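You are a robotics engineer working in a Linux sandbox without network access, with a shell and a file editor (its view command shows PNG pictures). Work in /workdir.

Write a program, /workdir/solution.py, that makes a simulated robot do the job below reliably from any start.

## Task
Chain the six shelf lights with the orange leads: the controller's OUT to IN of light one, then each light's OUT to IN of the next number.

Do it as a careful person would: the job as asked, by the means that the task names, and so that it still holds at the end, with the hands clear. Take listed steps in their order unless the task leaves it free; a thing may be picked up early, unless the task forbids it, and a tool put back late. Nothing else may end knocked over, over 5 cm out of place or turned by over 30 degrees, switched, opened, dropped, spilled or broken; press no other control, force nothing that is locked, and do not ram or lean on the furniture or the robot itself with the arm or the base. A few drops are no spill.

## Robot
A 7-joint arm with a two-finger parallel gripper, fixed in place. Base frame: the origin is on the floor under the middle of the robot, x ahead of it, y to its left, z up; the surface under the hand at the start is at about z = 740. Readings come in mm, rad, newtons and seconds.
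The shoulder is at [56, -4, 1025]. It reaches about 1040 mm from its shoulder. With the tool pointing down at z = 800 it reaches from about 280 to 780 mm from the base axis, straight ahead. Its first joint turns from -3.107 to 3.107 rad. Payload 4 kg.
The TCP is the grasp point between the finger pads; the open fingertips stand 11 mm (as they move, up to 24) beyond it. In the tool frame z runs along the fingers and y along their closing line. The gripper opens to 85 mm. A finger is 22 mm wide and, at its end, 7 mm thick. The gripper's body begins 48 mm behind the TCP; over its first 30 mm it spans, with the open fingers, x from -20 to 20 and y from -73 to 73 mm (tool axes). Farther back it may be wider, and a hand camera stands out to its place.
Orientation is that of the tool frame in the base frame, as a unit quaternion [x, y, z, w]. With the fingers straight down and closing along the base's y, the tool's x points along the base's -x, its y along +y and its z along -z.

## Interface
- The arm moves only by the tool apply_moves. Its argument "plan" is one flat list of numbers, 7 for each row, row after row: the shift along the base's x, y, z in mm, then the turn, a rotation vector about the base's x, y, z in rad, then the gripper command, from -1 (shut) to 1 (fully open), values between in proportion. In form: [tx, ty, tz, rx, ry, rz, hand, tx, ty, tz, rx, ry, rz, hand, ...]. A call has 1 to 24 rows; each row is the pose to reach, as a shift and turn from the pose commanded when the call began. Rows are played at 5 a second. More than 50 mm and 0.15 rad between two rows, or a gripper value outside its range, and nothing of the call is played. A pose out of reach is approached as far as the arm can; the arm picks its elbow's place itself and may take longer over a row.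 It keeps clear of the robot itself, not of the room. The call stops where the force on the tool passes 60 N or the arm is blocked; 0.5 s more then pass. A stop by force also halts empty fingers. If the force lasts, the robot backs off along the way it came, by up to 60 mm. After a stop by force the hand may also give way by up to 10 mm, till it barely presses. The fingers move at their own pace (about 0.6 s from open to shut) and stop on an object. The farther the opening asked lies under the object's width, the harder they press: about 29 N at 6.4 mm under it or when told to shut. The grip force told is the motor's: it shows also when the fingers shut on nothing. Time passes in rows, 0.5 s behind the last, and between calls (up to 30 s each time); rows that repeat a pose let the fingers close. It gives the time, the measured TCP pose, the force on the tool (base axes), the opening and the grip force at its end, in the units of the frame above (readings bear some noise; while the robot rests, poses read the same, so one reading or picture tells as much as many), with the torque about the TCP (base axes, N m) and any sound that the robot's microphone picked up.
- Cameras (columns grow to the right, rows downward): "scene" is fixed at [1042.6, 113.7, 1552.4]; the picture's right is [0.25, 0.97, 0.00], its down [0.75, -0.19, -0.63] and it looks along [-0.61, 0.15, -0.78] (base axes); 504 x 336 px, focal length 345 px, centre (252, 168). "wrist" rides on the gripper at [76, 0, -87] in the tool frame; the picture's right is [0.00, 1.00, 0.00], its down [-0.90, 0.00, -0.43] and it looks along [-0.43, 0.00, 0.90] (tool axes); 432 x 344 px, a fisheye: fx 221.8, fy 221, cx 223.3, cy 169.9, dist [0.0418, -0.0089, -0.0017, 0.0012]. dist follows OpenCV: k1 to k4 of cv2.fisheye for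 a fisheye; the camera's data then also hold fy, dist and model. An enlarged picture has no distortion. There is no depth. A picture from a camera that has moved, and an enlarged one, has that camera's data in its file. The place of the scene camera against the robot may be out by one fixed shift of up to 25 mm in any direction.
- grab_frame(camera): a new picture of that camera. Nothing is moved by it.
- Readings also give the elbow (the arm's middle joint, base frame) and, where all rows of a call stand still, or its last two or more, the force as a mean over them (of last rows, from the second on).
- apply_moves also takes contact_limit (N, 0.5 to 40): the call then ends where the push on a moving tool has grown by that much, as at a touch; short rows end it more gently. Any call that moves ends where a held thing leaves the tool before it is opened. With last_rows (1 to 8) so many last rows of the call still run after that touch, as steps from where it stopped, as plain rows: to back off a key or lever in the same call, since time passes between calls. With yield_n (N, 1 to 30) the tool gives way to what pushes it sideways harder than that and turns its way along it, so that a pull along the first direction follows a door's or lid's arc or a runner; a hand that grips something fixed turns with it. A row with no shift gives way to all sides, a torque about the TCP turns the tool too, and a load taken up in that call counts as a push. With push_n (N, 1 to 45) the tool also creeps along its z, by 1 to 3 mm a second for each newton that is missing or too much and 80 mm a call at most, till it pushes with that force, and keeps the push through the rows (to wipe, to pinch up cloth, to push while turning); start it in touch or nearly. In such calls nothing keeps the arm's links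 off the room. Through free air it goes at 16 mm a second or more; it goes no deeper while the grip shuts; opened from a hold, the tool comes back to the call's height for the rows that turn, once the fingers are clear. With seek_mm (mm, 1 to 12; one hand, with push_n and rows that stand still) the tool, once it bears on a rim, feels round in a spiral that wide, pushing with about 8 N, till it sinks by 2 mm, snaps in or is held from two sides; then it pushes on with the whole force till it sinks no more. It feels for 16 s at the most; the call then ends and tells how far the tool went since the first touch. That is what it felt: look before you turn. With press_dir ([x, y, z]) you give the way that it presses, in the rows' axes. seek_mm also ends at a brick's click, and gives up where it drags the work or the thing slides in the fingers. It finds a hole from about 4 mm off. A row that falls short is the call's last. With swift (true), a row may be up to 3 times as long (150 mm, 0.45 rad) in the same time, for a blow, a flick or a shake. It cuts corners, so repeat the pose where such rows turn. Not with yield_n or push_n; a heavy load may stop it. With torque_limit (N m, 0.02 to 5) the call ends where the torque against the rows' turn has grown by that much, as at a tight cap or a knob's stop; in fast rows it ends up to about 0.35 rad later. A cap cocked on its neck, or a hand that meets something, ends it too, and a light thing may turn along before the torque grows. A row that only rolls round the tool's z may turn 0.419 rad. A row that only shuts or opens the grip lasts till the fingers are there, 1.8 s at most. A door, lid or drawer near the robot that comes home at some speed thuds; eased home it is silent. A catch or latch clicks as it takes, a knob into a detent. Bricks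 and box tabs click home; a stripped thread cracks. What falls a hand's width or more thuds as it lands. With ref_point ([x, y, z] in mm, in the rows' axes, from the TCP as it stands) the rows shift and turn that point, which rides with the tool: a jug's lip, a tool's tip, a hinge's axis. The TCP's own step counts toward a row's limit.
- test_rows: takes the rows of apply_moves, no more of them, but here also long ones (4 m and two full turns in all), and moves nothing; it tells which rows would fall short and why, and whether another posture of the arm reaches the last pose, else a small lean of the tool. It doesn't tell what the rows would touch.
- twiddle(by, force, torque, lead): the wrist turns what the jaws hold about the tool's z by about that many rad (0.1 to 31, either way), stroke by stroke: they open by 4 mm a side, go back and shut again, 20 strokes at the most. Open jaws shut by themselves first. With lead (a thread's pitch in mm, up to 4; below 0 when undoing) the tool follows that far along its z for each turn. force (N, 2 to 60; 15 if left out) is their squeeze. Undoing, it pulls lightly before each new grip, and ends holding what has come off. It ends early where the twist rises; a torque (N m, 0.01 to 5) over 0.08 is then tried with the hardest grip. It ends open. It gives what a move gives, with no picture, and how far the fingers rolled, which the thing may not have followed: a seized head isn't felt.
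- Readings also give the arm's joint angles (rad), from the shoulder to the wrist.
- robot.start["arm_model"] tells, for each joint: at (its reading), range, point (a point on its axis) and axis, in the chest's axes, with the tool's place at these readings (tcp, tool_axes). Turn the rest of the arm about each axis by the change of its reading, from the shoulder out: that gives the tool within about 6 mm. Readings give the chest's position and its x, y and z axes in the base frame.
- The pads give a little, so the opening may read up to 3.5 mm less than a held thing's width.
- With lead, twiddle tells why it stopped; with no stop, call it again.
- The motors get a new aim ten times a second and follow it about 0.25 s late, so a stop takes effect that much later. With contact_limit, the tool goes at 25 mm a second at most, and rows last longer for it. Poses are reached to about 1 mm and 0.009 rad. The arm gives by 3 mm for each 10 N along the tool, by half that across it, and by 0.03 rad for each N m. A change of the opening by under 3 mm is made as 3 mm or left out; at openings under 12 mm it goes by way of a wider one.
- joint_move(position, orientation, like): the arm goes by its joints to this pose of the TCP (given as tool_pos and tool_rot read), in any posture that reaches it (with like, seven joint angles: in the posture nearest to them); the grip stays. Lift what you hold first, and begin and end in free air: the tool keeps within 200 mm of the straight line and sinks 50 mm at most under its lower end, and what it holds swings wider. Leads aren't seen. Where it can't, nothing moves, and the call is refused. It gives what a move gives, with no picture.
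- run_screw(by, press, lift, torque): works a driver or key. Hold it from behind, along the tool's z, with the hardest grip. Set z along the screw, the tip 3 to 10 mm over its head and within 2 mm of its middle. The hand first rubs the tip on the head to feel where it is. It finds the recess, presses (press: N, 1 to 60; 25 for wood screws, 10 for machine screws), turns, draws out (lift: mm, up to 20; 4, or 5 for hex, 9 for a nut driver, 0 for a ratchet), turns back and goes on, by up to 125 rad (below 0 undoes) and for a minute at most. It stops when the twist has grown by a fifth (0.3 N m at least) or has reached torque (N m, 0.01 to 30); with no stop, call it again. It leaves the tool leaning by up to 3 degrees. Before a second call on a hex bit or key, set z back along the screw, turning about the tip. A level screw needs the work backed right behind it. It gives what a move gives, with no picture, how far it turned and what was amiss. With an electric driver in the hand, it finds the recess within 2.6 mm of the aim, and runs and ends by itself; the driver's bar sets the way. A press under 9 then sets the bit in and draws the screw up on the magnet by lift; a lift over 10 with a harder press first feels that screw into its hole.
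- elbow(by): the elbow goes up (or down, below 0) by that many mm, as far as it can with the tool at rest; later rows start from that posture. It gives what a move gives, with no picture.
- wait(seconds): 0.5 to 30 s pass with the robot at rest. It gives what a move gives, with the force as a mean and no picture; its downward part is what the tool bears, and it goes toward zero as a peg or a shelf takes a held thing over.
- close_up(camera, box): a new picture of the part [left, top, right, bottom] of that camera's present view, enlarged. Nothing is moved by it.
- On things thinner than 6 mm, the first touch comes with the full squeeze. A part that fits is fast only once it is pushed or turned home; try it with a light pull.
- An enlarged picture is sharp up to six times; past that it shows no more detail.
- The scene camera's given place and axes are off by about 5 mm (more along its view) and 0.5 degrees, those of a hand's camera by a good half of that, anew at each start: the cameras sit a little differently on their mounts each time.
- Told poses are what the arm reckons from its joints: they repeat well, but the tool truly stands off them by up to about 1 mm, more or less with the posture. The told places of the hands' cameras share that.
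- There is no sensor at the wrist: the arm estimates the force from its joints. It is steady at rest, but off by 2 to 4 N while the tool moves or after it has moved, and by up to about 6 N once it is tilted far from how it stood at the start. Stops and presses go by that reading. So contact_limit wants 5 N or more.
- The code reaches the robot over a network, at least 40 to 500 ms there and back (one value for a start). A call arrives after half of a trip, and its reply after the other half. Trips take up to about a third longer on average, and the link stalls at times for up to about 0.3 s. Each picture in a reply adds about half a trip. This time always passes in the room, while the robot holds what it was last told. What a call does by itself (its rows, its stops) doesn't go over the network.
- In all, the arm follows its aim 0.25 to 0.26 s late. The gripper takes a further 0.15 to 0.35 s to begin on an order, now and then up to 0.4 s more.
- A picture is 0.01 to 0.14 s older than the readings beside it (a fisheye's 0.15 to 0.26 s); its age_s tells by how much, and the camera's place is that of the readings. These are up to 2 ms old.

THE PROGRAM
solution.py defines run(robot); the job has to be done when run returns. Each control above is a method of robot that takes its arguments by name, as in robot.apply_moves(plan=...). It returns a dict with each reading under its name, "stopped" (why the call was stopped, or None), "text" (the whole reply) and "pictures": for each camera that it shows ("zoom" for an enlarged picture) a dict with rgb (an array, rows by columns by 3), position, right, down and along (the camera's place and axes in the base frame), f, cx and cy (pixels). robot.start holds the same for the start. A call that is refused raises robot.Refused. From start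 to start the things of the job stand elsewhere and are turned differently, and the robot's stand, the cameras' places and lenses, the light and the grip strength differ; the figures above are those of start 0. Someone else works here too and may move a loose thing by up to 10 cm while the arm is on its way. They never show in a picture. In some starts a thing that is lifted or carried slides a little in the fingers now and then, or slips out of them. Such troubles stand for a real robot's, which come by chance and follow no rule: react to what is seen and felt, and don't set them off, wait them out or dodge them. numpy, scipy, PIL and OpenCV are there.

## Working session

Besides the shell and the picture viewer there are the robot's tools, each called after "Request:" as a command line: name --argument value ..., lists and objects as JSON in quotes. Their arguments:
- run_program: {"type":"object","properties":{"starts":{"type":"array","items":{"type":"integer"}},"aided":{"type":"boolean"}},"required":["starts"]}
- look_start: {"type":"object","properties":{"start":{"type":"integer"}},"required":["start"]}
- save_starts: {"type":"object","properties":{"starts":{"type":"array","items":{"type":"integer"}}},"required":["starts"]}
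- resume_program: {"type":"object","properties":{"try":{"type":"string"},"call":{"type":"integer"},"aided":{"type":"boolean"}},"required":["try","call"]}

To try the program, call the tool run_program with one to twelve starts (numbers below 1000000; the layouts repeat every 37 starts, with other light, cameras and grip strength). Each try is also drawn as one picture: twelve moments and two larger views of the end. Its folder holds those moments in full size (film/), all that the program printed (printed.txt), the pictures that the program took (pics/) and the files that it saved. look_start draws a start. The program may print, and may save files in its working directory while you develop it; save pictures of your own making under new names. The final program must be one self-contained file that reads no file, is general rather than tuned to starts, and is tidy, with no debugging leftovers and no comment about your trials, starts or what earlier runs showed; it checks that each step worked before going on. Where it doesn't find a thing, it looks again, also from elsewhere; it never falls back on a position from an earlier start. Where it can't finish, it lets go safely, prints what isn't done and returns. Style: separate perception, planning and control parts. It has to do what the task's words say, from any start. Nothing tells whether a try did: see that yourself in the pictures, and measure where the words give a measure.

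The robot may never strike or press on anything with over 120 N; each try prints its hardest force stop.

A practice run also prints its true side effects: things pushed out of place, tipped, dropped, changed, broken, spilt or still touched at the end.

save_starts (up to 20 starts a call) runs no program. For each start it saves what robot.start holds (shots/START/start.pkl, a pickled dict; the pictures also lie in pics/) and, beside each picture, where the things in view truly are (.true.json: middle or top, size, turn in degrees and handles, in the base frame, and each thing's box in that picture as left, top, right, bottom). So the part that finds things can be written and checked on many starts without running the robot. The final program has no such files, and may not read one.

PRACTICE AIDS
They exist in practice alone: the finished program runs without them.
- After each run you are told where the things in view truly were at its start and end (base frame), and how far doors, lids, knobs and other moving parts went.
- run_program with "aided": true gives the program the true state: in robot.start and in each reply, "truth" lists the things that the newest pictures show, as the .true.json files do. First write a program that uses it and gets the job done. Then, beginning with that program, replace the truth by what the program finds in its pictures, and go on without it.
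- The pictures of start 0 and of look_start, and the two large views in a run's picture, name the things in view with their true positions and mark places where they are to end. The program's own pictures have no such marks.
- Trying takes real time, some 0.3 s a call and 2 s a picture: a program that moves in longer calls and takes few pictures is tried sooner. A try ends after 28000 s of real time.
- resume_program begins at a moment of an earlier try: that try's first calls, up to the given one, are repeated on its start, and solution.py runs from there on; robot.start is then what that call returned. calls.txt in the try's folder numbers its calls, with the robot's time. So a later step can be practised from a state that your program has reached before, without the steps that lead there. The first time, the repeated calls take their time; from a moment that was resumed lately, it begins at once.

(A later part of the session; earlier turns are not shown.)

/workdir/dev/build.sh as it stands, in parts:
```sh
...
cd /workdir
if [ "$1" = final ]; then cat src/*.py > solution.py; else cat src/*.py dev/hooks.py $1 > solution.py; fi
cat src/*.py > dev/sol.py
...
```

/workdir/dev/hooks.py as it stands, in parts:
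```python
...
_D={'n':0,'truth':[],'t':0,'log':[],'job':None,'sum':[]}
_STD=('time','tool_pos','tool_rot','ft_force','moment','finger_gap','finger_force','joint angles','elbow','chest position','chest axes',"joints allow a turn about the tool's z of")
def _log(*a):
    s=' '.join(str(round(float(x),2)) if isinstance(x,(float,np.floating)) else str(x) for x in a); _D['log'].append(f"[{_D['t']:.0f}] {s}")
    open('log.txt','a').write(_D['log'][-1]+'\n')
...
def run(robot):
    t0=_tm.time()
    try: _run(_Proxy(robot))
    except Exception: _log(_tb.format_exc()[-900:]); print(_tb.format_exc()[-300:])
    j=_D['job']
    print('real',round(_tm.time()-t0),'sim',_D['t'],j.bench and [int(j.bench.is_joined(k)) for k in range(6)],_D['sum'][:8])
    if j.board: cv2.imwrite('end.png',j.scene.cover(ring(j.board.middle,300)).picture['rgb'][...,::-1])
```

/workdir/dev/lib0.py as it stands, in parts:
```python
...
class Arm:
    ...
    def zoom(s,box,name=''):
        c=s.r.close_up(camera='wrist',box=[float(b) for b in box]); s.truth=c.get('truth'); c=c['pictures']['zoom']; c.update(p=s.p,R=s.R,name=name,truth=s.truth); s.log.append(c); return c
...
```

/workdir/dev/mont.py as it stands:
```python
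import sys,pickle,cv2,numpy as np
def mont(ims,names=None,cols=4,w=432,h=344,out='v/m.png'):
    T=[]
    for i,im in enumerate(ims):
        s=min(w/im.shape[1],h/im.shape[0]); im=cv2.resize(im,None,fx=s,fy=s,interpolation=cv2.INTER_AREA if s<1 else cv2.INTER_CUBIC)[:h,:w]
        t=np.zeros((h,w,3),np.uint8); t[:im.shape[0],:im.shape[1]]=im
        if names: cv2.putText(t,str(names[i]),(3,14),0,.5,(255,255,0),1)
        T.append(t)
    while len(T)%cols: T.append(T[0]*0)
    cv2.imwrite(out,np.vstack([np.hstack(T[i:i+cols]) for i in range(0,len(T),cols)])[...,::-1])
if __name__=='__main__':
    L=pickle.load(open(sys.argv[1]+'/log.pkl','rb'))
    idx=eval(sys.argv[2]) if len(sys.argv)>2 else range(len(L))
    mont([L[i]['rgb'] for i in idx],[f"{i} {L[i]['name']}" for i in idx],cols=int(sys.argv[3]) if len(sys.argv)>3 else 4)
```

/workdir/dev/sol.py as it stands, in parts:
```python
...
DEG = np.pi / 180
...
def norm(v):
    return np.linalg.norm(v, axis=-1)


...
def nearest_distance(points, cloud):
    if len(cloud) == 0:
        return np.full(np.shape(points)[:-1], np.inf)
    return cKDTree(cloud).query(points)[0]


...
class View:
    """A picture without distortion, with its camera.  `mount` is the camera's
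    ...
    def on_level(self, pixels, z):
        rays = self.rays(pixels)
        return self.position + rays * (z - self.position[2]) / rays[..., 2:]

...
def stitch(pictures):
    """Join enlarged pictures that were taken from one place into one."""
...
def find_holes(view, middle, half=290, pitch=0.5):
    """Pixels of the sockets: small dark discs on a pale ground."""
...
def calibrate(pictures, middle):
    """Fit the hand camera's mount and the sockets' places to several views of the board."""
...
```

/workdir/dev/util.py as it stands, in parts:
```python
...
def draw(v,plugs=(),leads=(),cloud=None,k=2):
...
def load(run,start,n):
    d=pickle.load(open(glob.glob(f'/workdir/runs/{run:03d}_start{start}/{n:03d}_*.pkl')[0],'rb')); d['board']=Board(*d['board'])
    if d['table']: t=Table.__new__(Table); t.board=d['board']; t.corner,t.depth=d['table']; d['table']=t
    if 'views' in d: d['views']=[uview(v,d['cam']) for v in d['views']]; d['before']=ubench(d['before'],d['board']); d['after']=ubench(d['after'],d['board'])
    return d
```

```bash
cd /workdir && cut -c1-330 runs/011_start0/log.txt | grep -v '^  ' ; echo; grep -v '^  ' runs/011_start8/log.txt | cut -c1-300 | tail -n +4 | awk '!/test:/ || c++<3' | cut -c1-260; grep -h -E 'force|held' runs/011_start{1,3,5,7}/log.txt | grep '^\[' | cut -c1-200
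```

```text
[11]    apply_moves {} [466.5, 311.0, 1028.5] F [0.3, -0.6, 0.3] gap 85.3 ['mean force: [0.61, -0.06, 0.53]']
[13]    apply_moves {} [530.5, 376.5, 1019.5] F [0.3, -1.2, -0.7] gap 85.3 ['mean force: [0.79, -1.53, -0.57]']
[18]    apply_moves {} [486.7, 374.9, 1008.0] F [2.2, 0.2, -0.4] gap 85.3 ['mean force: [1.74, -0.58, -0.06]']
[22]    apply_moves {} [491.5, 419.2, 1019.8] F [0.1, 1.4, -1.5] gap 85.3 ['mean force: [0.3, 1.3, -1.42]']
[25]    apply_moves {} [421.1, 364.3, 1027.7] F [-1.1, -2.7, -0.7] gap 85.3 ['mean force: [-0.44, -2.6, -0.66]']
[34]    apply_moves {} [217.8, 297.9, 1067.9] F [0.7, -2.0, -1.8] gap 85.3 ['mean force: [0.84, -1.9, -1.68]']
[37]    apply_moves {} [400.1, 383.7, 1096.7] F [1.5, -0.5, -0.4] gap 85.3 ['mean force: [1.87, -0.51, -0.02]']
[40]    apply_moves {} [184.2, 497.0, 1097.1] F [0.1, -1.2, -0.5] gap 85.3 ['mean force: [-0.41, -1.03, -0.74]']
[40] look 1 3 ............ (-63,-136,6)-(-69,151,6):1 strays [(0, -150, 6), (9, -115, 6), (18, -78, 6)]
[46]    apply_moves {} [246.0, 154.8, 1034.3] F [-2.2, 0.9, -0.9] gap 85.3 ['mean force: [-2.14, 0.16, -1.21]']
[49]    apply_moves {} [428.1, 164.4, 1063.7] F [1.0, -2.3, 0.3] gap 85.3 ['mean force: [1.28, -1.89, 0.64]']
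[52]    apply_moves {} [285.5, 332.5, 1064.2] F [0.5, -2.3, -3.0] gap 85.3 ['mean force: [-0.19, -2.27, -2.43]']
[52] look 2 3 ............ (283,-196,6)-(-1,-150,6):1 (294,-144,6)-(8,-116,6):1 (303,-110,6)-(18,-79,6):1 (-63,-136,6)-(-69,151,6):1 strays []
[58]    apply_moves {} [483.9, 157.2, 1064.9] F [-0.3, 0.0, -1.4] gap 85.3 ['mean force: [-0.46, -0.3, -1.51]']
[62]    apply_moves {} [680.9, 107.0, 1088.7] F [1.9, 1.1, 0.1] gap 85.3 ['mean force: [1.0, 0.26, 0.28]']
[64]    apply_moves {} [598.3, 326.0, 1087.7] F [1.6, -0.8, -1.1] gap 85.3 ['mean force: [1.08, -0.78, -0.96]']
[64] look 3 3 ............ (433,254,6)-(533,-16,6):1 (425,159,6)-(395,-128,6):1 (283,-196,6)-(-1,-150,6):1 (294,-144,6)-(8,-116,6):1 (303,-110,6)-(18,-79,6):1 (-63,-136,6)-(-69,151,6):1 strays []
[64] plan cost 3.72 grip [ 18 -79   6] pitch 0 c 0.48 slant 35 az 84 roll 0 held [-4.8  0.  24.1] -> [  8 170] az -101 top 1015 spot [-124   -4]
[77]    apply_moves {} [329.7, 354.5, 816.3] F [0.0, -1.1, -1.4] gap 42.1 ['mean force: [-0.09, -0.86, -1.71]']
[77]  aim 4 [-0.1  0.6 -0. ] err [ 0.5 -0.5  0.1] tilt 90/90
[79]    apply_moves {} [329.3, 354.4, 816.2] F [-0.5, -1.7, -1.5] gap 28.1 ['mean force: [-0.37, -1.6, -1.41]']
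[84]    apply_moves {} [310.3, 375.1, 764.3] F [1.3, -1.5, -0.8] gap 11.9 ['mean force: [1.42, -1.58, -0.77]']
[102]    apply_moves {} [463.5, 567.7, 827.6] F [1.0, -0.8, 0.3] gap 11.9 ['mean force: [1.03, -0.84, 0.12]']
[102]  held 5 [-5.1 -0.  24.4] 35 est [-5.1 -0.  24.4] 35 true (array([-4.5, -0.6, 24.6]), 1) gap 11.9
[110]    apply_moves {'push_n': 18, 'seek_mm': 8} [467.4, 564.9, 807.8] F [-1.4, 0.9, -0.3] gap 11.9 ['mean force: [0.18, -1.38, 10.27]', 'the tool went since the first touch: [3.3, -2.8, -5.6]', 'stopped in row 3: it sank and bears again, or is held from two sides; the commanded pose is now the measured one']
[112]    apply_moves {'push_n': 28} [468.6, 564.9, 807.2] F [-6.1, -10.1, 26.8] gap 11.9 ['mean force: [-4.93, -7.28, 18.69]']
[114]    apply_moves {'push_n': 40} [469.2, 565.5, 800.7] F [-2.9, -2.2, 1.0] gap 12.2 ['mean force: [-6.33, -12.7, 36.65]', 'heard: snap', 'stops so far: 1, the hardest at 79 N', 'stopped in row 6: the force on the tool passed its limit at 79 N (the readings are from after the stop); the commanded pose is now the m
[116]    apply_moves {} [469.8, 566.1, 800.5] F [-1.2, -0.7, 1.1] gap 21.2 ['mean force: [-1.71, -1.15, 1.19]', 'stops so far: 1, the hardest at 79 N']
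[117]    apply_moves {} [485.7, 547.5, 837.9] F [0.4, 0.0, -2.7] gap 21.2 ['stops so far: 1, the hardest at 79 N']
[119]    apply_moves {} [502.4, 513.3, 975.2] F [0.4, -0.7, -0.7] gap 21.2 ['stops so far: 1, the hardest at 79 N']
[123]    apply_moves {} [336.7, 458.8, 967.6] F [-0.5, -1.0, -0.7] gap 85.3 ['stops so far: 1, the hardest at 79 N']
[126]    apply_moves {} [286.3, 440.9, 967.0] F [-0.8, -1.4, -1.6] gap 85.3 ['mean force: [-0.75, -1.19, -1.93]', 'stops so far: 1, the hardest at 79 N']
[128]    apply_moves {} [380.7, 459.6, 984.8] F [0.6, 0.1, -1.2] gap 85.3 ['mean force: [0.14, 0.55, -1.01]', 'stops so far: 1, the hardest at 79 N']
[130]    apply_moves {} [340.5, 548.2, 999.1] F [0.0, -0.4, -2.2] gap 85.3 ['mean force: [-0.06, -0.09, -1.44]', 'stops so far: 1, the hardest at 79 N']
[133]    apply_moves {} [244.5, 528.1, 986.7] F [0.6, -2.4, -0.2] gap 85.3 ['mean force: [-0.23, -2.72, -0.54]', 'stops so far: 1, the hardest at 79 N']
[133] look 6 4 x........... 0-(-107,0,6):8 (433,254,6)-(533,-16,6):1 (425,159,6)-(395,-128,6):1 (283,-196,6)-(-1,-150,6):1 (294,-144,6)-(8,-116,6):1 (303,-110,6)-(18,-79,6):1 (-63,-136,6)-(-69,151,6):1 strays []
[133] FAIL no plug can be reached
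[133] Traceback (most recent call last):
<run_path>.StepFailed: no plug can be reached


[23]    apply_moves {} [588.1, 348.3, 1022.1] F [-1.0, 0.7, 0.9] gap 85.2 ['mean force: [-1.05, 0.72, 0.95]']
[30]    apply_moves {} [544.4, 353.2, 997.4] F [-2.0, -1.0, -0.3] gap 85.2 ['mean force: [-1.27, -0.86, -0.06]']
[36]    apply_moves {} [552.6, 395.5, 1022.2] F [-0.5, 0.9, -0.2] gap 85.2 ['mean force: [-0.62, 0.9, 0.05]']
[40]    apply_moves {} [464.2, 348.2, 1032.5] F [-0.7, -0.2, -2.6] gap 85.2 ['mean force: [-0.77, -0.17, -1.98]']
[57]    apply_moves {} [503.9, 128.6, 1064.4] F [-1.2, -3.1, -2.0] gap 85.2 ['mean force: [-0.48, -2.31, -2.38]']
[61]    apply_moves {} [696.4, 62.4, 1086.8] F [-0.5, 2.2, -0.1] gap 85.2 ['mean force: [-0.93, 1.19, 0.04]']
[65]    apply_moves {} [630.4, 288.1, 1087.2] F [0.2, 0.6, -0.5] gap 85.2 ['mean force: [-0.24, 0.24, -0.1]']
[65] look 1 3 ............ (391,-70,6)-(402,212,6):2 strays [(363, -176, 6), (351, -114, 9), (287, -147, 10), (512, -49, 6)]
[73]    apply_moves {} [329.6, 124.5, 1066.8] F [-1.2, -1.8, -0.4] gap 85.2 ['mean force: [-1.27, -1.94, -0.78]']
[78]    apply_moves {} [526.6, 82.4, 1096.4] F [-1.1, 1.4, 1.8] gap 85.2 ['mean force: [-0.61, 1.4, 1.98]']
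[82]    apply_moves {} [423.0, 303.1, 1096.1] F [-0.8, -0.5, -0.3] gap 85.2 ['mean force: [-0.18, 0.16, 0.33]']
[82] look 2 3 ............ (81,-144,10)-(360,-181,6):2 (284,-152,6)-(2,-147,6):2 (348,-119,6)-(67,-103,9):2 (391,-70,6)-(402,212,6):2 strays [(-86, -155, 11)]
[93]    apply_moves {} [591.1, 109.7, 1004.2] F [-2.0, 0.1, -1.3] gap 85.2 ['mean force: [-1.68, -0.29, -1.98]']
[97]    apply_moves {} [768.7, 49.2, 1018.2] F [-1.1, 0.0, -2.0] gap 85.2 ['mean force: [-0.94, -0.38, -1.01]']
[100]    apply_moves {} [730.4, 234.9, 1018.3] F [-0.6, -2.1, -0.4] gap 85.2 ['mean force: [-0.79, -1.03, -0.23]']
[100] look 3 3 ............ (514,-46,6)-(486,234,6):2 (81,-144,10)-(360,-181,6):2 (284,-152,6)-(2,-147,6):2 (348,-119,6)-(67,-103,9):2 (391,-70,6)-(402,212,6):2 strays []
[107]    apply_moves {} [290.9, 361.7, 1004.6] F [0.5, -2.1, -0.6] gap 85.2 ['mean force: [0.08, -1.75, -1.09]']
[110]    apply_moves {} [445.5, 418.4, 1033.9] F [-0.1, -1.1, 0.9] gap 85.2 ['mean force: [0.23, -0.54, 0.67]']
[114]    apply_moves {} [277.6, 526.0, 1035.0] F [-0.7, -0.3, -0.9] gap 85.2 ['mean force: [-0.41, -0.46, -0.37]']
[114] look 4 3 ............ (-88,126,6)-(-92,-156,6):2 (514,-46,6)-(486,234,6):2 (81,-144,10)-(360,-181,6):2 (284,-152,6)-(2,-147,6):2 (348,-119,6)-(67,-103,9):2 (391,-70,6)-(402,212,6):2 strays []
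[114] plan cost 3.83 grip [-88 126   6] pitch 0 c 0.48 slant 35 az 0 roll 0 held [-4.8 -0.  24.1] -> [  8 167] az -119 top 1014 spot [-163   31]
[125]    apply_moves {} [428.5, 555.9, 815.0] F [-0.3, -2.4, -0.7] gap 42.8 ['mean force: [-0.38, -2.29, -1.21]']
[125]  aim 5 [4.  4.1 0. ] err [ 3.   1.1 -0.9] tilt 90/90
[128]    apply_moves {} [428.5, 556.0, 815.2] F [0.5, -2.3, -2.2] gap 27.5 ['mean force: [0.46, -2.4, -1.95]']
[133]    apply_moves {} [452.0, 580.5, 763.7] F [-0.7, -2.4, -1.0] gap 12.1 ['mean force: [-0.74, -2.39, -1.06]']
[152]    apply_moves {} [562.1, 537.0, 825.6] F [1.3, -1.3, 0.1] gap 12.1 ['mean force: [0.76, -1.77, 0.33]']
[152]  held 6 [-5.5 -0.  24.3] 35 est [-5.5 -0.  24.3] 35 true (array([-6.2, -0.6, 22.1]), 1) gap 12.1
[162]    apply_moves {'push_n': 18, 'seek_mm': 8} [560.4, 540.6, 803.4] F [0.8, -0.4, 2.2] gap 12.1 ['mean force: [0.88, -0.93, 7.61]', 'the tool went since the first touch: [-2.9, 3.5, -9.2]', 'heard: snap', 'stopped in row 3: it sank and bears again, or is h
[163]    apply_moves {} [560.5, 540.6, 803.4] F [0.8, -0.4, 2.0] gap 20.7 ['mean force: [0.77, -0.39, 2.03]']
[175]    apply_moves {} [364.7, 440.3, 964.6] F [1.1, -1.6, -1.6] gap 85.2 ['mean force: [0.9, -1.39, -1.31]']
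[178]    apply_moves {} [460.7, 447.1, 981.2] F [1.0, 1.0, -1.6] gap 85.2 ['mean force: [0.55, 1.14, -0.91]']
[182]    apply_moves {} [433.1, 539.8, 992.4] F [1.6, -0.8, 0.7] gap 85.2 ['mean force: [1.39, -0.28, 0.65]']
[186]    apply_moves {} [337.6, 532.9, 982.4] F [0.6, 1.4, -1.5] gap 85.2 ['mean force: [0.72, 1.02, -1.77]']
[186] look 7 4 ............ (2,166,52)-(-151,52,10):10 (514,-46,6)-(486,234,6):2 (81,-144,10)-(360,-181,6):2 (284,-152,6)-(2,-147,6):2 (348,-119,6)-(67,-103,9):2 (391,-70,6)-(402,212,6):2 strays []
[186] plan cost 3.48 grip [  2 166  52] pitch 88 c 0.09 slant 35 az -124 roll 0 held [ 0.9  0.  20.1] -> [  8 167] az -119 top 1014 spot [-142    8]
[186]    test: would fall short: row 3, 4, 5, 6, 7 (row 3: joint 6 at its end (1 is at the shoulder); short by 26.0 mm and 0.314 rad; another posture of the arm reaches the last pose)
[197]    joint_move {} [559.7, 527.9, 974.2] F [-0.7, -0.5, -1.1] gap 85.2 None
[202]    apply_moves {} [559.2, 528.4, 864.3] F [1.1, -0.1, -1.1] gap 42.3 ['mean force: [1.37, 0.1, -0.96]']
[202]  aim 8 [ 1.  -2.2 -0.1] err [-1.3 -2.8  2.2] tilt 2/1
[204]    apply_moves {} [559.2, 528.5, 864.6] F [1.1, -0.1, -1.2] gap 27.5 ['mean force: [1.04, -0.08, -1.15]']
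[210]    apply_moves {} [557.1, 543.9, 808.3] F [3.9, 1.0, -1.0] gap 12.1 ['mean force: [2.97, 0.42, 0.05]']
[215]    apply_moves {} [385.7, 503.8, 1008.3] F [2.0, -0.8, 0.1] gap 12.1 ['heard: pop']
[224]    apply_moves {} [559.9, 544.2, 826.5] F [1.0, 0.0, 1.4] gap 12.1 ['mean force: [1.23, -0.1, 1.37]']
[224]  held 9 [-0.1 -0.  20.5] 35 est [-0.1 -0.  20.5] 35 true (array([ 0.3, -0.2, 23.6]), 0) gap 12.1
[234]    apply_moves {'push_n': 18, 'seek_mm': 8} [556.1, 545.2, 808.2] F [-0.3, -1.1, 0.8] gap 12.1 ['mean force: [0.15, -1.68, 8.13]', 'the tool went since the first touch: [-5.0, 1.4, -9.3]', 'heard: snap', 'stopped in row 3: it sank and bears again, or is 
[236]    apply_moves {} [556.1, 545.1, 808.1] F [0.0, -1.4, -0.2] gap 20.7 ['mean force: [0.02, -1.25, 0.0]']
[247]    apply_moves {} [363.0, 426.0, 964.6] F [-0.6, -0.9, -1.6] gap 85.2 ['mean force: [-0.72, -0.8, -1.38]']
[250]    apply_moves {} [458.8, 431.9, 981.1] F [1.1, -0.5, 0.1] gap 85.2 ['mean force: [0.66, -0.31, -0.3]']
[254]    apply_moves {} [433.1, 524.1, 992.6] F [0.0, -1.0, -0.3] gap 85.2 ['mean force: [-0.24, -1.12, 0.12]']
[257]    apply_moves {} [337.0, 520.1, 981.6] F [-1.0, -3.3, -2.7] gap 85.2 ['mean force: [-0.55, -1.9, -2.72]']
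[257] look 10 4 ............ (1,164,52)-(-134,60,10):11 (514,-46,6)-(486,234,6):2 (81,-144,10)-(360,-181,6):2 (284,-152,6)-(2,-147,6):2 (348,-119,6)-(67,-103,9):2 (391,-70,6)-(402,212,6):2 strays []
[257] plan cost 3.47 grip [  1 164  52] pitch 89 c 0.08 slant 35 az -125 roll 0 held [ 0.9 -0.  20.1] -> [  8 167] az -119 top 1014 spot [-142    8]
[257]    test: would fall short: row 3, 4, 5, 6, 7 (row 3: joint 6 at its end (1 is at the shoulder); short by 20.0 mm and 0.227 rad; another posture of the arm reaches the last pose)
[266]    joint_move {} [556.0, 529.2, 974.2] F [-1.2, 0.9, 0.1] gap 85.2 None
[271]    apply_moves {} [556.4, 529.6, 864.8] F [2.1, -0.6, -0.4] gap 42.8 ['mean force: [1.57, -0.13, -0.31]']
[271]  aim 11 [ 1.1 -1.5 -0. ] err [-0.7 -2.7  2.8] tilt 1/1
[273]    apply_moves {} [556.5, 529.6, 865.1] F [2.1, -0.6, -0.3] gap 27.5 ['mean force: [2.09, -0.58, -0.26]']
[279]    apply_moves {} [554.7, 544.4, 808.4] F [1.3, -0.2, -0.1] gap 12.1 ['mean force: [0.73, 0.11, -0.01]']
[285]    apply_moves {} [385.0, 504.3, 1008.2] F [0.1, 0.0, -0.6] gap 12.1 ['heard: pop']
[293]    apply_moves {} [560.0, 544.1, 826.6] F [0.7, -0.2, 0.3] gap 12.1 ['mean force: [0.56, -0.5, 0.35]']
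[293]  held 12 [ 0.7  0.  20.1] 35 est [ 0.7  0.  20.1] 35 true (array([ 0.1, -0.1, 23.8]), 2) gap 12.1
[307]    apply_moves {'push_n': 18, 'seek_mm': 8} [553.8, 543.4, 807.8] F [0.2, 0.8, 3.1] gap 12.1 ['mean force: [0.92, -0.1, 7.69]', 'the tool went since the first touch: [-6.9, 0.0, -9.4]', 'heard: snap', 'stopped in row 3: it sank and bears again, or is hel
[308]    apply_moves {} [553.8, 543.4, 807.8] F [0.1, 0.5, 2.2] gap 20.7 ['mean force: [0.03, 0.59, 2.44]']
[320]    apply_moves {} [362.8, 425.8, 963.6] F [-0.6, -0.6, -2.8] gap 85.2 ['mean force: [0.07, -0.93, -1.79]']
[323]    apply_moves {} [459.5, 432.4, 981.7] F [-0.5, -0.1, -0.5] gap 85.2 ['mean force: [-0.27, -0.24, -0.17]']
[327]    apply_moves {} [432.9, 524.2, 992.2] F [-0.1, 0.2, 1.1] gap 85.2 ['mean force: [-0.05, -0.03, 1.01]']
[330]    apply_moves {} [336.9, 520.1, 982.6] F [-1.1, 0.2, -0.8] gap 85.2 ['mean force: [-0.8, -0.27, -1.11]']
[330] look 13 4 ............ (0,161,52)-(-133,57,10):13 (514,-46,6)-(486,234,6):2 (81,-144,10)-(360,-181,6):2 (284,-152,6)-(2,-147,6):2 (348,-119,6)-(67,-103,9):2 (391,-70,6)-(402,212,6):2 strays []
[330] plan cost 3.47 grip [  0 161  52] pitch 88 c 0.09 slant 35 az -109 roll 0 held [ 0.9 -0.  20.1] -> [  8 167] az -119 top 1014 spot [-142    8]
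[330]    test: would fall short: row 3, 4, 5, 6, 7 (row 3: joint 6 at its end (1 is at the shoulder); short by 16.0 mm and 0.175 rad; another posture of the arm reaches the last pose)
[340]    joint_move {} [555.0, 521.3, 973.5] F [-0.7, 0.9, 1.3] gap 85.2 None
[345]    apply_moves {} [560.9, 529.1, 864.5] F [1.8, 2.0, 1.3] gap 42.8 ['mean force: [1.75, 1.46, 0.59]']
[345]  aim 14 [ 1.7 -1.9 -0.1] err [-0.6 -2.6  2.9] tilt 2/1
[347]    apply_moves {} [561.0, 529.2, 864.8] F [1.7, 2.0, 1.2] gap 27.5 ['mean force: [1.74, 2.01, 1.26]']
[353]    apply_moves {} [556.0, 544.3, 808.6] F [2.4, 2.3, 1.9] gap 12.1 ['mean force: [2.29, 1.91, 1.74]']
[359]    apply_moves {} [383.5, 502.6, 1007.0] F [1.0, 1.7, 0.7] gap 12.1 ['heard: pop']
[367]    apply_moves {} [559.9, 543.6, 826.3] F [0.6, -0.9, -0.2] gap 12.1 ['mean force: [0.64, -0.47, -0.01]']
[367]  held 15 [ 0.6 -0.  20.5] 35 est [ 0.6 -0.  20.5] 35 true (array([ 1.1, -0.3, 24.1]), 2) gap 12.1
[387]    apply_moves {'push_n': 18, 'seek_mm': 8} [566.2, 547.5, 818.1] F [-4.2, 4.0, 7.8] gap 12.1 ['mean force: [0.31, -0.34, 8.0]', 'the tool went since the first touch: [5.1, 3.3, -0.2]']
[387] FAIL the plug did not snap in
[387] Traceback (most recent call last):
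<run_path>.StepFailed: the plug did not snap in

[8]    apply_moves {} [398.7, 266.3, 976.8] F [0.7, 1.0, 0.2] gap 85.1 ['mean force: [0.84, 0.68, -0.17]']
[14]    apply_moves {} [500.4, 301.8, 1028.2] F [-1.6, -0.9, -0.8] gap 85.1 ['mean force: [-1.27, -0.91, -0.51]']
[16]    apply_moves {} [568.1, 363.2, 1019.5] F [0.4, 0.5, 0.2] gap 85.1 ['mean force: [0.34, 0.37, 0.74]']
[21]    apply_moves {} [522.8, 364.7, 1007.6] F [0.9, 0.2, 0.6] gap 85.1 ['mean force: [0.75, 0.11, 0.76]']
[25]    apply_moves {} [532.1, 409.0, 1021.3] F [-0.8, -1.2, 1.0] gap 85.1 ['mean force: [-0.02, -1.16, 0.56]']
[28]    apply_moves {} [457.0, 357.7, 1027.3] F [0.2, 1.2, 2.1] gap 85.1 ['mean force: [0.54, 0.81, 1.11]']
[38]    apply_moves {} [307.3, 171.6, 1031.8] F [1.1, -0.1, 1.3] gap 85.1 ['mean force: [1.42, -0.52, 1.14]']
[41]    apply_moves {} [488.6, 164.4, 1061.6] F [1.1, 0.6, 1.2] gap 85.1 ['mean force: [0.99, 0.25, 1.43]']
[44]    apply_moves {} [363.3, 343.9, 1061.6] F [1.0, -0.3, 1.0] gap 85.1 ['mean force: [0.83, -0.2, 1.1]']
[51]    apply_moves {} [505.6, 139.4, 1064.0] F [0.2, -1.1, 0.7] gap 85.1 ['mean force: [0.69, -0.99, 0.62]']
[54]    apply_moves {} [705.8, 81.7, 1084.4] F [0.9, -1.3, 0.1] gap 85.1 ['mean force: [0.61, -0.14, 1.21]']
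[56]    apply_moves {} [636.8, 302.3, 1084.6] F [1.3, -0.4, 1.0] gap 85.1 ['mean force: [1.25, -0.21, 1.63]']
[63]    apply_moves {} [263.2, 391.2, 1000.1] F [1.1, 0.7, 0.7] gap 85.1 ['mean force: [0.73, 0.44, 0.85]']
[65]    apply_moves {} [409.9, 460.7, 1028.6] F [1.5, -0.7, -0.4] gap 85.1 ['mean force: [0.81, -0.17, 0.78]']
[68]    apply_moves {} [235.0, 550.9, 1030.0] F [1.1, 0.4, 0.4] gap 85.1 ['mean force: [0.26, -0.44, 0.65]']
[68] plan cost 3.54 grip [-85 134   6] pitch 0 c 0.48 slant 35 az -2 roll 0 held [-4.8 -0.  24.1] -> [  8 169] az -114 top 1015 spot [-156   26]
[78]    apply_moves {} [402.1, 588.6, 816.8] F [0.6, -0.5, 2.1] gap 43.2 ['mean force: [0.71, -0.37, 1.77]']
[79]    apply_moves {} [402.1, 588.7, 817.1] F [0.7, -0.7, 2.1] gap 28.0 ['mean force: [0.73, -0.61, 2.17]']
[84]    apply_moves {} [423.1, 607.9, 763.6] F [0.3, 0.8, 2.4] gap 12.0 ['mean force: [0.43, 0.6, 1.95]']
[100]    apply_moves {} [531.4, 561.2, 827.7] F [1.0, -1.2, 0.1] gap 12.0 ['mean force: [1.08, -0.66, 0.09]']
[100]  held 5 [-5.  -0.  23.7] 35 est [-5.  -0.  23.7] 35 true (array([-5.2, -0.1, 24. ]), 5) gap 12.0
[105]    apply_moves {'push_n': 18, 'seek_mm': 8} [532.3, 560.9, 809.1] F [0.3, 0.8, 3.0] gap 12.0 ['mean force: [-0.5, -1.02, 9.65]', 'the tool went since the first touch: [0.2, -0.4, -5.3]', 'stoppe
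[106]    apply_moves {'push_n': 28} [532.7, 561.0, 803.6] F [-5.4, -8.9, 21.8] gap 12.0 ['mean force: [-4.01, -7.4, 18.31]', 'heard: snap']
[109]    apply_moves {} [532.7, 560.9, 803.4] F [-0.3, 0.0, 0.1] gap 20.8 ['mean force: [-0.07, 0.1, 0.35]']
[119]    apply_moves {} [339.9, 458.0, 964.5] F [0.2, 0.0, 1.2] gap 85.1 ['mean force: [0.8, 0.98, 0.6]']
[121]    apply_moves {} [434.9, 471.6, 982.4] F [2.1, -1.1, 1.1] gap 85.1 ['mean force: [1.29, -0.65, 1.35]']
[123]    apply_moves {} [402.8, 562.1, 993.1] F [-0.1, -1.3, -0.5] gap 85.1 ['mean force: [0.49, -0.79, 0.34]']
[126]    apply_moves {} [306.5, 549.9, 983.4] F [2.0, 1.0, 1.4] gap 85.1 ['mean force: [1.18, 0.48, 1.19]']
[8]    apply_moves {} [532.5, 249.4, 1032.4] F [1.7, -1.6, 1.3] gap 85.3 ['mean force: [1.37, -0.55, 0.53]']
[11]    apply_moves {} [609.9, 314.1, 1022.3] F [0.6, -1.0, -1.0] gap 85.3 ['mean force: [1.77, -0.34, 0.07]']
[16]    apply_moves {} [566.5, 320.4, 997.7] F [2.0, -1.8, -0.9] gap 85.3 ['mean force: [2.27, -1.71, 0.3]']
[22]    apply_moves {} [579.1, 364.1, 1022.0] F [0.8, -1.8, -0.2] gap 85.3 ['mean force: [1.31, -1.82, -0.15]']
[25]    apply_moves {} [486.3, 320.4, 1032.4] F [2.6, -0.2, 0.9] gap 85.3 ['mean force: [2.26, -0.26, 0.59]']
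[41]    apply_moves {} [332.0, 118.1, 1069.5] F [1.9, -1.9, 0.6] gap 85.3 ['mean force: [1.76, -1.41, 0.56]']
[44]    apply_moves {} [529.4, 71.1, 1098.3] F [1.2, -1.5, 1.9] gap 85.3 ['mean force: [2.33, -0.98, 1.35]']
[48]    apply_moves {} [431.5, 295.0, 1098.6] F [0.6, -1.8, 1.1] gap 85.3 ['mean force: [0.88, -1.36, 1.16]']
[55]    apply_moves {} [531.3, 83.4, 1067.0] F [0.9, -0.5, 0.5] gap 85.3 ['mean force: [1.13, -0.45, 1.13]']
[60]    apply_moves {} [747.3, 4.3, 1080.0] F [2.2, -0.6, 2.0] gap 85.3 ['mean force: [2.09, -1.07, 1.74]']
[63]    apply_moves {} [706.6, 232.5, 1080.2] F [1.8, -2.5, 0.8] gap 85.3 ['mean force: [1.72, -1.39, 0.89]']
[69]    apply_moves {} [273.0, 372.1, 1008.2] F [3.3, -0.2, 0.9] gap 85.3 ['mean force: [2.64, -0.17, 0.71]']
[73]    apply_moves {} [424.6, 437.4, 1036.4] F [0.8, 0.3, 1.3] gap 85.3 ['mean force: [1.46, -0.35, 1.5]']
[76]    apply_moves {} [249.4, 536.6, 1036.9] F [1.5, -0.7, 1.4] gap 85.3 ['mean force: [1.28, -0.58, 1.19]']
[76] plan cost 3.59 grip [-109  134    6] pitch 0 c 0.48 slant 35 az -4 roll 0 held [-4.8 -0.  24.1] -> [  8 170] az -107 top 1017 spot [-140   10]
[88]    apply_moves {} [415.4, 565.5, 818.4] F [2.1, 0.5, 0.2] gap 42.5 ['mean force: [2.12, 0.29, 0.22]']
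[90]    apply_moves {} [415.4, 565.6, 818.7] F [2.1, 0.4, 0.2] gap 28.6 ['mean force: [2.12, 0.45, 0.18]']
[95]    apply_moves {} [434.7, 583.3, 765.6] F [1.8, -1.7, 1.0] gap 11.9 ['mean force: [1.74, -1.77, 1.0]']
[112]    apply_moves {} [567.1, 526.0, 830.4] F [2.7, -1.1, 3.8] gap 11.9 ['mean force: [2.99, -1.06, 3.23]']
[112]  held 5 [-4.9 -0.  24.1] 35 est [-4.9 -0.  24.1] 35 true (array([-3.8,  0. , 26.5]), 0) gap 11.9
[128]    apply_moves {'push_n': 18, 'seek_mm': 8} [568.1, 522.7, 810.1] F [1.6, 0.3, -0.1] gap 11.9 ['mean force: [2.83, -0.5, 9.03]', 'the tool went since the first touch: [1.7, -3.5, -5.5]', 'stoppe
[130]    apply_moves {'push_n': 28} [569.2, 522.9, 809.5] F [-5.2, -8.9, 26.8] gap 11.9 ['mean force: [-3.57, -6.41, 18.88]']
[132]    apply_moves {'push_n': 40} [568.2, 524.1, 802.8] F [2.3, -0.5, 2.9] gap 11.9 ['mean force: [-3.87, -8.9, 28.44]', 'heard: snap', 'stops so far: 1, the hardest at 60 N', 'stopped in row 3: the
[133]    apply_moves {} [568.2, 524.1, 802.8] F [2.4, -1.4, 1.0] gap 20.7 ['mean force: [2.42, -1.09, 1.6]', 'stops so far: 1, the hardest at 60 N']
[144]    apply_moves {} [362.6, 414.4, 967.2] F [3.9, -1.5, 2.1] gap 85.3 ['mean force: [3.0, -0.79, 1.01]', 'stops so far: 1, the hardest at 60 N']
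[147]    apply_moves {} [458.9, 419.5, 983.7] F [1.3, -0.7, -0.7] gap 85.3 ['mean force: [1.4, -0.43, 0.12]', 'stops so far: 1, the hardest at 60 N']
[150]    apply_moves {} [433.4, 512.3, 995.2] F [0.8, -1.5, 1.7] gap 85.3 ['mean force: [1.33, -1.87, 1.91]', 'stops so far: 1, the hardest at 60 N']
[153]    apply_moves {} [336.9, 508.3, 984.9] F [1.1, -1.3, 1.2] gap 85.3 ['mean force: [1.31, -1.21, 0.48]', 'stops so far: 1, the hardest at 60 N']
[9]    apply_moves {} [379.5, 277.2, 976.6] F [-1.0, 1.2, 0.0] gap 85.1 ['mean force: [-0.8, 1.06, -0.1]']
[16]    apply_moves {} [480.1, 318.0, 1027.4] F [1.4, 1.0, 0.1] gap 85.1 ['mean force: [1.21, 1.15, -0.05]']
[19]    apply_moves {} [544.4, 381.4, 1020.0] F [0.0, 0.1, 0.2] gap 85.1 ['mean force: [0.17, 0.21, 0.52]']
[24]    apply_moves {} [499.8, 381.0, 1007.9] F [1.0, 0.5, -0.1] gap 85.1 ['mean force: [0.96, 0.63, -0.34]']
[30]    apply_moves {} [506.8, 426.2, 1019.8] F [1.7, 1.4, 0.0] gap 85.1 ['mean force: [1.51, 1.18, -0.14]']
[33]    apply_moves {} [433.5, 370.5, 1028.1] F [0.2, -0.6, -0.1] gap 85.1 ['mean force: [-0.39, -0.58, -0.24]']
[44]    apply_moves {} [239.4, 176.3, 1029.6] F [0.5, 1.0, -0.7] gap 85.1 ['mean force: [0.86, 0.48, -0.99]']
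[48]    apply_moves {} [418.0, 200.7, 1058.5] F [1.0, -1.1, -0.1] gap 85.1 ['mean force: [1.44, -0.91, 0.54]']
[51]    apply_moves {} [266.3, 354.4, 1059.7] F [-0.5, 0.0, 0.4] gap 85.1 ['mean force: [-0.79, 0.19, 0.73]']
[58]    apply_moves {} [457.0, 129.3, 1066.9] F [-0.5, -0.3, 1.8] gap 85.1 ['mean force: [-0.12, -0.55, 1.38]']
[62]    apply_moves {} [648.3, 67.8, 1092.6] F [1.1, 0.3, -0.7] gap 85.1 ['mean force: [1.22, 0.06, -0.27]']
[65]    apply_moves {} [574.4, 294.6, 1092.9] F [-0.2, -1.2, -0.6] gap 85.1 ['mean force: [-0.13, -0.74, -0.33]']
[72]    apply_moves {} [198.3, 405.0, 1008.3] F [1.1, 1.0, 0.2] gap 85.1 ['mean force: [0.83, 1.21, -0.18]']
[75]    apply_moves {} [335.7, 498.6, 1035.9] F [1.8, 0.3, -0.6] gap 85.1 ['mean force: [1.4, 0.41, -0.06]']
[78]    apply_moves {} [144.4, 563.1, 1036.8] F [0.8, -0.1, 0.4] gap 85.1 ['mean force: [0.44, 0.03, 0.82]']
[78] plan cost 2.87 grip [-91 123   6] pitch 0 c 0.48 slant 35 az -11 roll 0 held [-4.8 -0.  24.1] -> [  8 171] az -97 top 1016 spot [-132    3]
[92]    apply_moves {} [331.2, 594.3, 817.6] F [-0.7, -0.4, 0.8] gap 42.6 ['mean force: [-0.84, -0.11, 0.52]']
[94]    apply_moves {} [331.3, 594.2, 817.6] F [-0.8, -0.3, 0.7] gap 27.7 ['mean force: [-0.78, -0.39, 0.75]']
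[99]    apply_moves {} [353.9, 609.4, 764.8] F [0.1, -0.8, 0.8] gap 12.2 ['mean force: [0.03, -1.03, 0.58]']
[114]    apply_moves {} [482.8, 566.0, 828.6] F [1.9, 0.7, 0.2] gap 12.2 ['mean force: [1.82, 0.9, -0.11]']
[114]  held 5 [-4.8  0.  24.3] 35 est [-4.8  0.  24.3] 35 true (array([-3.2,  0.2, 26.2]), 1) gap 12.2
[128]    apply_moves {'push_n': 18, 'seek_mm': 8} [484.5, 561.8, 809.9] F [2.9, -0.3, -0.7] gap 12.2 ['mean force: [3.63, -0.65, 7.58]', 'the tool went since the first touch: [0.5, -4.7, -6.4]', 'stop
[130]    apply_moves {'push_n': 28} [485.4, 561.8, 809.2] F [-3.6, -10.8, 27.2] gap 12.2 ['mean force: [-1.51, -8.01, 19.7]']
[132]    apply_moves {'push_n': 40} [484.5, 563.4, 803.4] F [-7.0, -14.2, 39.1] gap 12.2 ['mean force: [-5.7, -13.09, 35.13]', 'heard: snap']
[134]    apply_moves {} [484.4, 563.4, 803.2] F [2.1, -0.6, -0.2] gap 20.9 ['mean force: [2.0, -0.67, -0.01]']
[145]    apply_moves {} [294.4, 441.5, 966.6] F [1.0, 0.9, 0.4] gap 85.1 ['mean force: [1.31, 0.6, 0.15]']
[148]    apply_moves {} [390.3, 461.1, 982.7] F [0.1, 0.9, -1.7] gap 85.1 ['mean force: [0.13, 0.67, -1.51]']
[150]    apply_moves {} [351.1, 548.7, 993.8] F [1.1, 0.3, 0.6] gap 85.1 ['mean force: [1.12, 0.54, 0.92]']
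[153]    apply_moves {} [257.0, 531.0, 983.8] F [0.0, -0.6, -0.3] gap 85.1 ['mean force: [-0.09, -0.5, -0.2]']
[11]    apply_moves {} [463.0, 361.5, 1033.0] F [0.2, 0.6, 2.8] gap 85.1 ['mean force: [0.21, 0.36, 2.68]']
[13]    apply_moves {} [523.2, 442.3, 1021.6] F [0.9, -0.6, 0.8] gap 85.1 ['mean force: [1.06, 0.04, 1.56]']
[18]    apply_moves {} [479.0, 439.4, 997.5] F [-0.3, -0.4, 2.3] gap 85.1 ['mean force: [-0.55, -0.36, 2.15]']
[23]    apply_moves {} [480.5, 484.0, 1022.9] F [0.0, -0.4, 0.8] gap 85.1 ['mean force: [0.07, -0.37, 0.8]']
[26]    apply_moves {} [402.1, 419.4, 1032.0] F [-0.4, -0.6, 2.2] gap 85.1 ['mean force: [-0.41, -1.15, 2.09]']
[37]    apply_moves {} [452.9, 239.9, 1065.0] F [-1.7, -0.8, 2.0] gap 85.1 ['mean force: [-1.23, -0.79, 1.82]']
[40]    apply_moves {} [654.9, 227.7, 1087.1] F [-0.4, -0.1, 1.9] gap 85.1 ['mean force: [-0.11, 0.18, 1.87]']
[43]    apply_moves {} [533.0, 426.9, 1087.8] F [0.6, 0.1, 2.6] gap 85.1 ['mean force: [0.04, 0.32, 3.23]']
[49]    apply_moves {} [222.4, 362.5, 1067.9] F [0.0, -0.4, 2.7] gap 85.1 ['mean force: [-0.49, -0.59, 2.5]']
[52]    apply_moves {} [399.0, 461.2, 1096.1] F [-0.2, -0.7, 2.2] gap 85.1 ['mean force: [-0.05, -0.63, 2.6]']
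[55]    apply_moves {} [176.2, 559.5, 1096.8] F [-0.9, -0.9, 1.2] gap 85.1 ['mean force: [-1.23, -0.63, 1.29]']
[62]    apply_moves {} [260.7, 206.6, 1061.2] F [-0.2, 0.7, 2.1] gap 85.1 ['mean force: [0.21, -0.03, 1.63]']
[66]    apply_moves {} [456.9, 237.7, 1091.0] F [0.3, -0.8, 0.7] gap 85.1 ['mean force: [0.97, -1.36, 1.32]']
[74]    apply_moves {} [285.1, 403.6, 1091.0] F [1.1, -0.3, 1.8] gap 85.1 ['mean force: [0.98, -0.5, 1.89]']
[74] plan cost 3.54 grip [-82 117   6] pitch 0 c 0.61 slant 42 az 6 roll 0 held [-3.5  0.  24.9] -> [  8 169] az -108 top 1014 spot [-88 -26]
[84]    apply_moves {} [344.0, 656.1, 819.7] F [-0.8, 0.9, 3.2] gap 42.9 ['mean force: [-0.5, 1.04, 2.95]']
[86]    apply_moves {} [343.9, 656.2, 820.0] F [-0.8, 1.0, 3.1] gap 27.5 ['mean force: [-0.84, 0.95, 3.16]']
[91]    apply_moves {} [359.6, 676.0, 765.3] F [-1.2, -1.0, 4.5] gap 12.0 ['mean force: [-1.19, -1.0, 4.21]']
[107]    apply_moves {} [478.7, 645.9, 825.9] F [-0.5, 0.6, 0.9] gap 12.0 ['mean force: [-0.22, 0.63, 0.69]']
[107]  held 5 [-3.   0.  25.3] 42 est [-3.   0.  25.3] 42 true (array([-2.2,  0. , 24.8]), 0) gap 12.0
[113]    apply_moves {'push_n': 18, 'seek_mm': 8} [479.6, 646.2, 804.6] F [-1.6, 0.1, 2.1] gap 12.0 ['mean force: [-1.9, -1.95, 8.3]', 'the tool went since the first touch: [0.8, -0.4, -6.3]', 'heard:
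[114]    apply_moves {} [479.5, 646.2, 804.5] F [-1.8, 0.1, 1.4] gap 20.8 ['mean force: [-1.83, 0.06, 1.68]']
[124]    apply_moves {} [294.3, 476.9, 964.3] F [-0.6, -0.4, 0.5] gap 85.1 ['mean force: [-0.63, -0.36, 0.74]']
[127]    apply_moves {} [390.5, 502.5, 979.6] F [-1.4, 0.4, 1.2] gap 85.1 ['mean force: [-1.14, 0.31, 1.42]']
[129]    apply_moves {} [348.5, 587.7, 987.6] F [1.5, 0.9, 1.8] gap 85.1 ['mean force: [1.4, 1.17, 2.03]']
[132]    apply_moves {} [255.3, 568.9, 980.1] F [-0.1, -1.1, 2.3] gap 85.1 ['mean force: [-0.34, -0.94, 1.83]']
```

View /workdir/runs/011_start0/film.png

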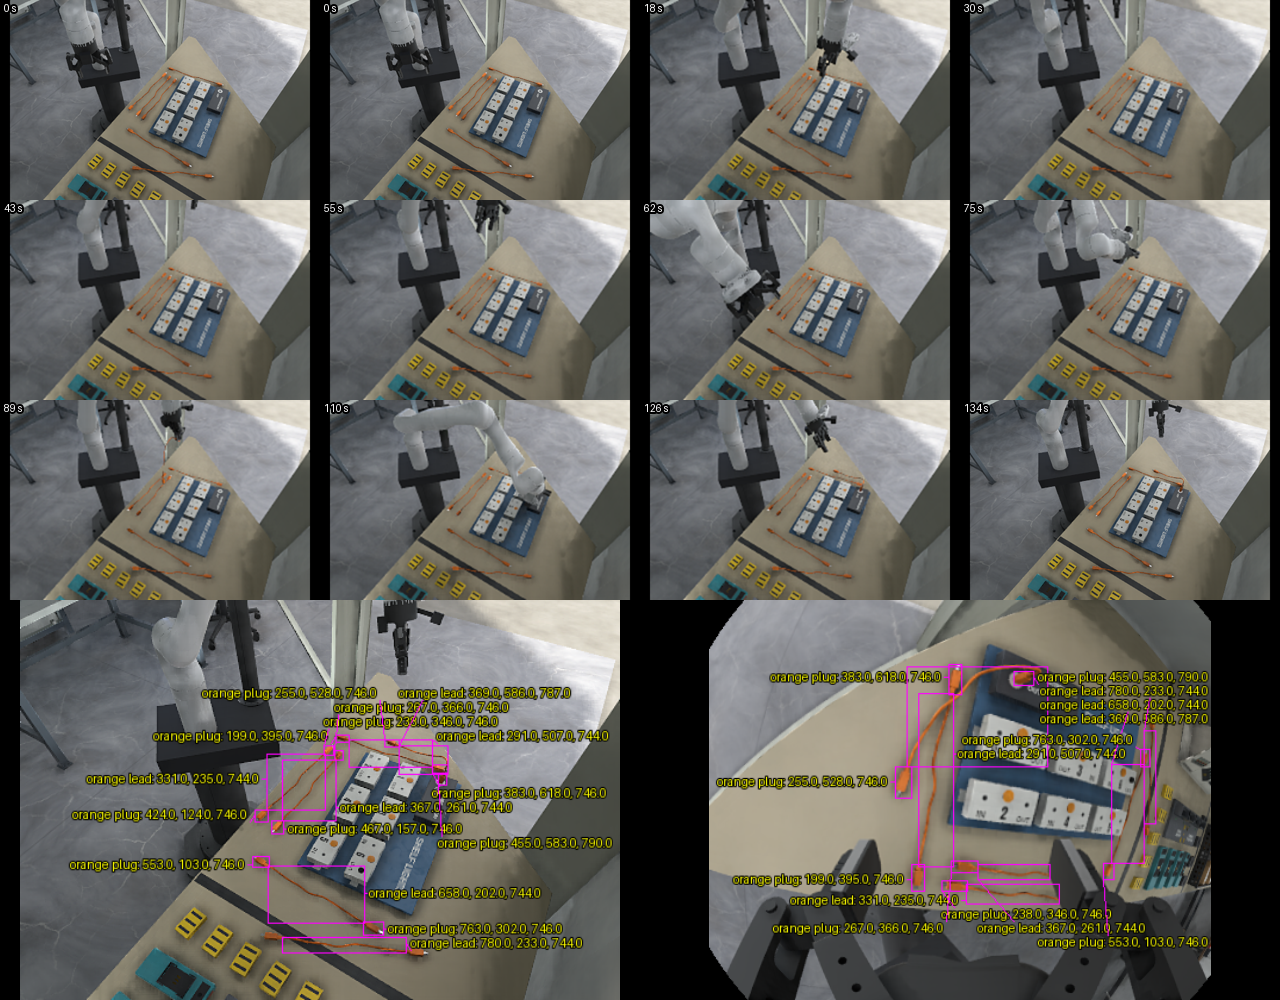

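```bash
cd /workdir && python3 - <<'E'
s=open('dev/hooks.py').read()
s=s.replace("_STD=('time',","_STD=('mean force','stops so far','time',")
s=s.replace("_log(_tb.format_exc()[-900:]); print(_tb.format_exc()[-300:])","open('trace.txt','w').write(_tb.format_exc()); print(_tb.format_exc()[-100:])")
open('dev/hooks.py','w').write(s)
E
ls runs/011_start8/pics | head -8 | tr '\n' ' '; ls runs/011_start8/pics | wc -l; cat runs/011_start8/pics/$(ls runs/011_start8/pics | grep zoom.json | head -3 | tail -1) | cut -c1-400
```

```text
000_scene.json 000_scene.png 000_wrist.json 000_wrist.png 001_wrist.json 001_wrist.png 002_scene.json 002_scene.png 122
{"position": [626.9, 264.6, 1090.5], "right": [-0.8989, -0.4367, -0.034], "down": [-0.3651, 0.704, 0.6092], "along": [-0.2421, 0.5601, -0.7923], "f": 418.0, "cx": 363.8, "cy": 370.8, "age_s": 0.155}
```

```bash
cd /workdir && cat >> dev/util.py <<'E'
def zooms(run,start):
    G=[]
    for f in sorted(glob.glob(f'/workdir/runs/{run:03d}_start{start}/pics/*zoom.json')):
        p={k:(np.array(v) if isinstance(v,list) else v) for k,v in json.load(open(f)).items()}; p['rgb']=cv2.imread(f[:-4]+'png')[...,::-1]
        if G and norm(G[-1][0]['position']-p['position'])<.5 and p['position'][2]<1300: G[-1].append(p)
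        else: G.append([p])
    return [stitch(g) for g in G]
def calpics(run,start):
    Z=zooms(run,start); n=[i for i,p in enumerate(Z) if p['position'][2]>1300]; return Z[0],Z[1:n[1]]
E
cat > dev/t12.py <<'E'
from util import *
I=[]
for s in (0,1,3,5,7,8):
    sc,P=calpics(11,s); b=load(11,s,1)['board']; m,H=calibrate(P,b.middle)
    V=[View(p,m) for p in P]
    R=[np.round(nearest_distance(v.on_level(find_holes(v,b.middle),H[0,2]),H),1) for v in V]
    print(s,len(P),m[:3],np.round(m[3:]/DEG*10),round(H[0,2],1),b.outputs[0],round(norm(b.inputs[5]-b.inputs[2]),1),[(int((r<5).sum()),float(np.round(r[r<5].mean(),2))) for r in R])
    if s==8: I=[draw(v,cloud=H,k=1) for v in V]; print([ (v.position.round().tolist(),v.focal) for v in V])
mont(I,cols=3,w=480,h=290)
E
python3 dev/t12.py | cut -c1-250
```

```text
0 5 [ 2.1 -0.5 -0.4] [1. 3. 1.] 776.5 [452.9 582.  776.6] 330.9 [(11, 0.23), (10, 0.09), (12, 0.18), (9, 0.07), (9, 0.11)]
1 6 [-2.1 -1.8 -0.1] [-0. -1.  3.] 776.3 [525.3 577.4 776.3] 330.8 [(12, 0.11), (11, 0.14), (10, 0.05), (12, 0.12), (9, 0.13), (10, 0.1)]
3 5 [ 1.3 -1.1  0.2] [2. 0. 1.] 778.1 [558.1 541.9 778.2] 331.4 [(12, 0.17), (10, 0.15), (12, 0.17), (9, 0.17), (12, 0.14)]
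5 6 [3.7 1.9 0.2] [ 0. -0.  1.] 777.2 [472.8 580.4 777.2] 333.1 [(12, 0.32), (11, 0.2), (11, 0.17), (12, 0.22), (9, 0.2), (9, 0.2)]
7 5 [ 0.7 -1.   1.7] [-0. -1. -0.] 776.1 [469.6 662.7 776.1] 330.4 [(12, 0.14), (11, 0.32), (12, 0.23), (10, 0.34), (12, 0.32)]
8 5 [ 4.7 -2.1  4.8] [ 3. -4.  2.] 775.6 [557.2 554.4 775.6] 254.4 [(11, 0.66), (11, 0.27), (12, 0.63), (12, 0.6), (12, 0.27)]
[([533.0, 183.0, 1085.0], 342.4), ([622.0, 264.0, 1085.0], 418.0), ([601.0, 390.0, 1086.0], 419.2), ([489.0, 460.0, 1086.0], 419.2), ([384.0, 401.0, 1088.0], 340.5)]
```

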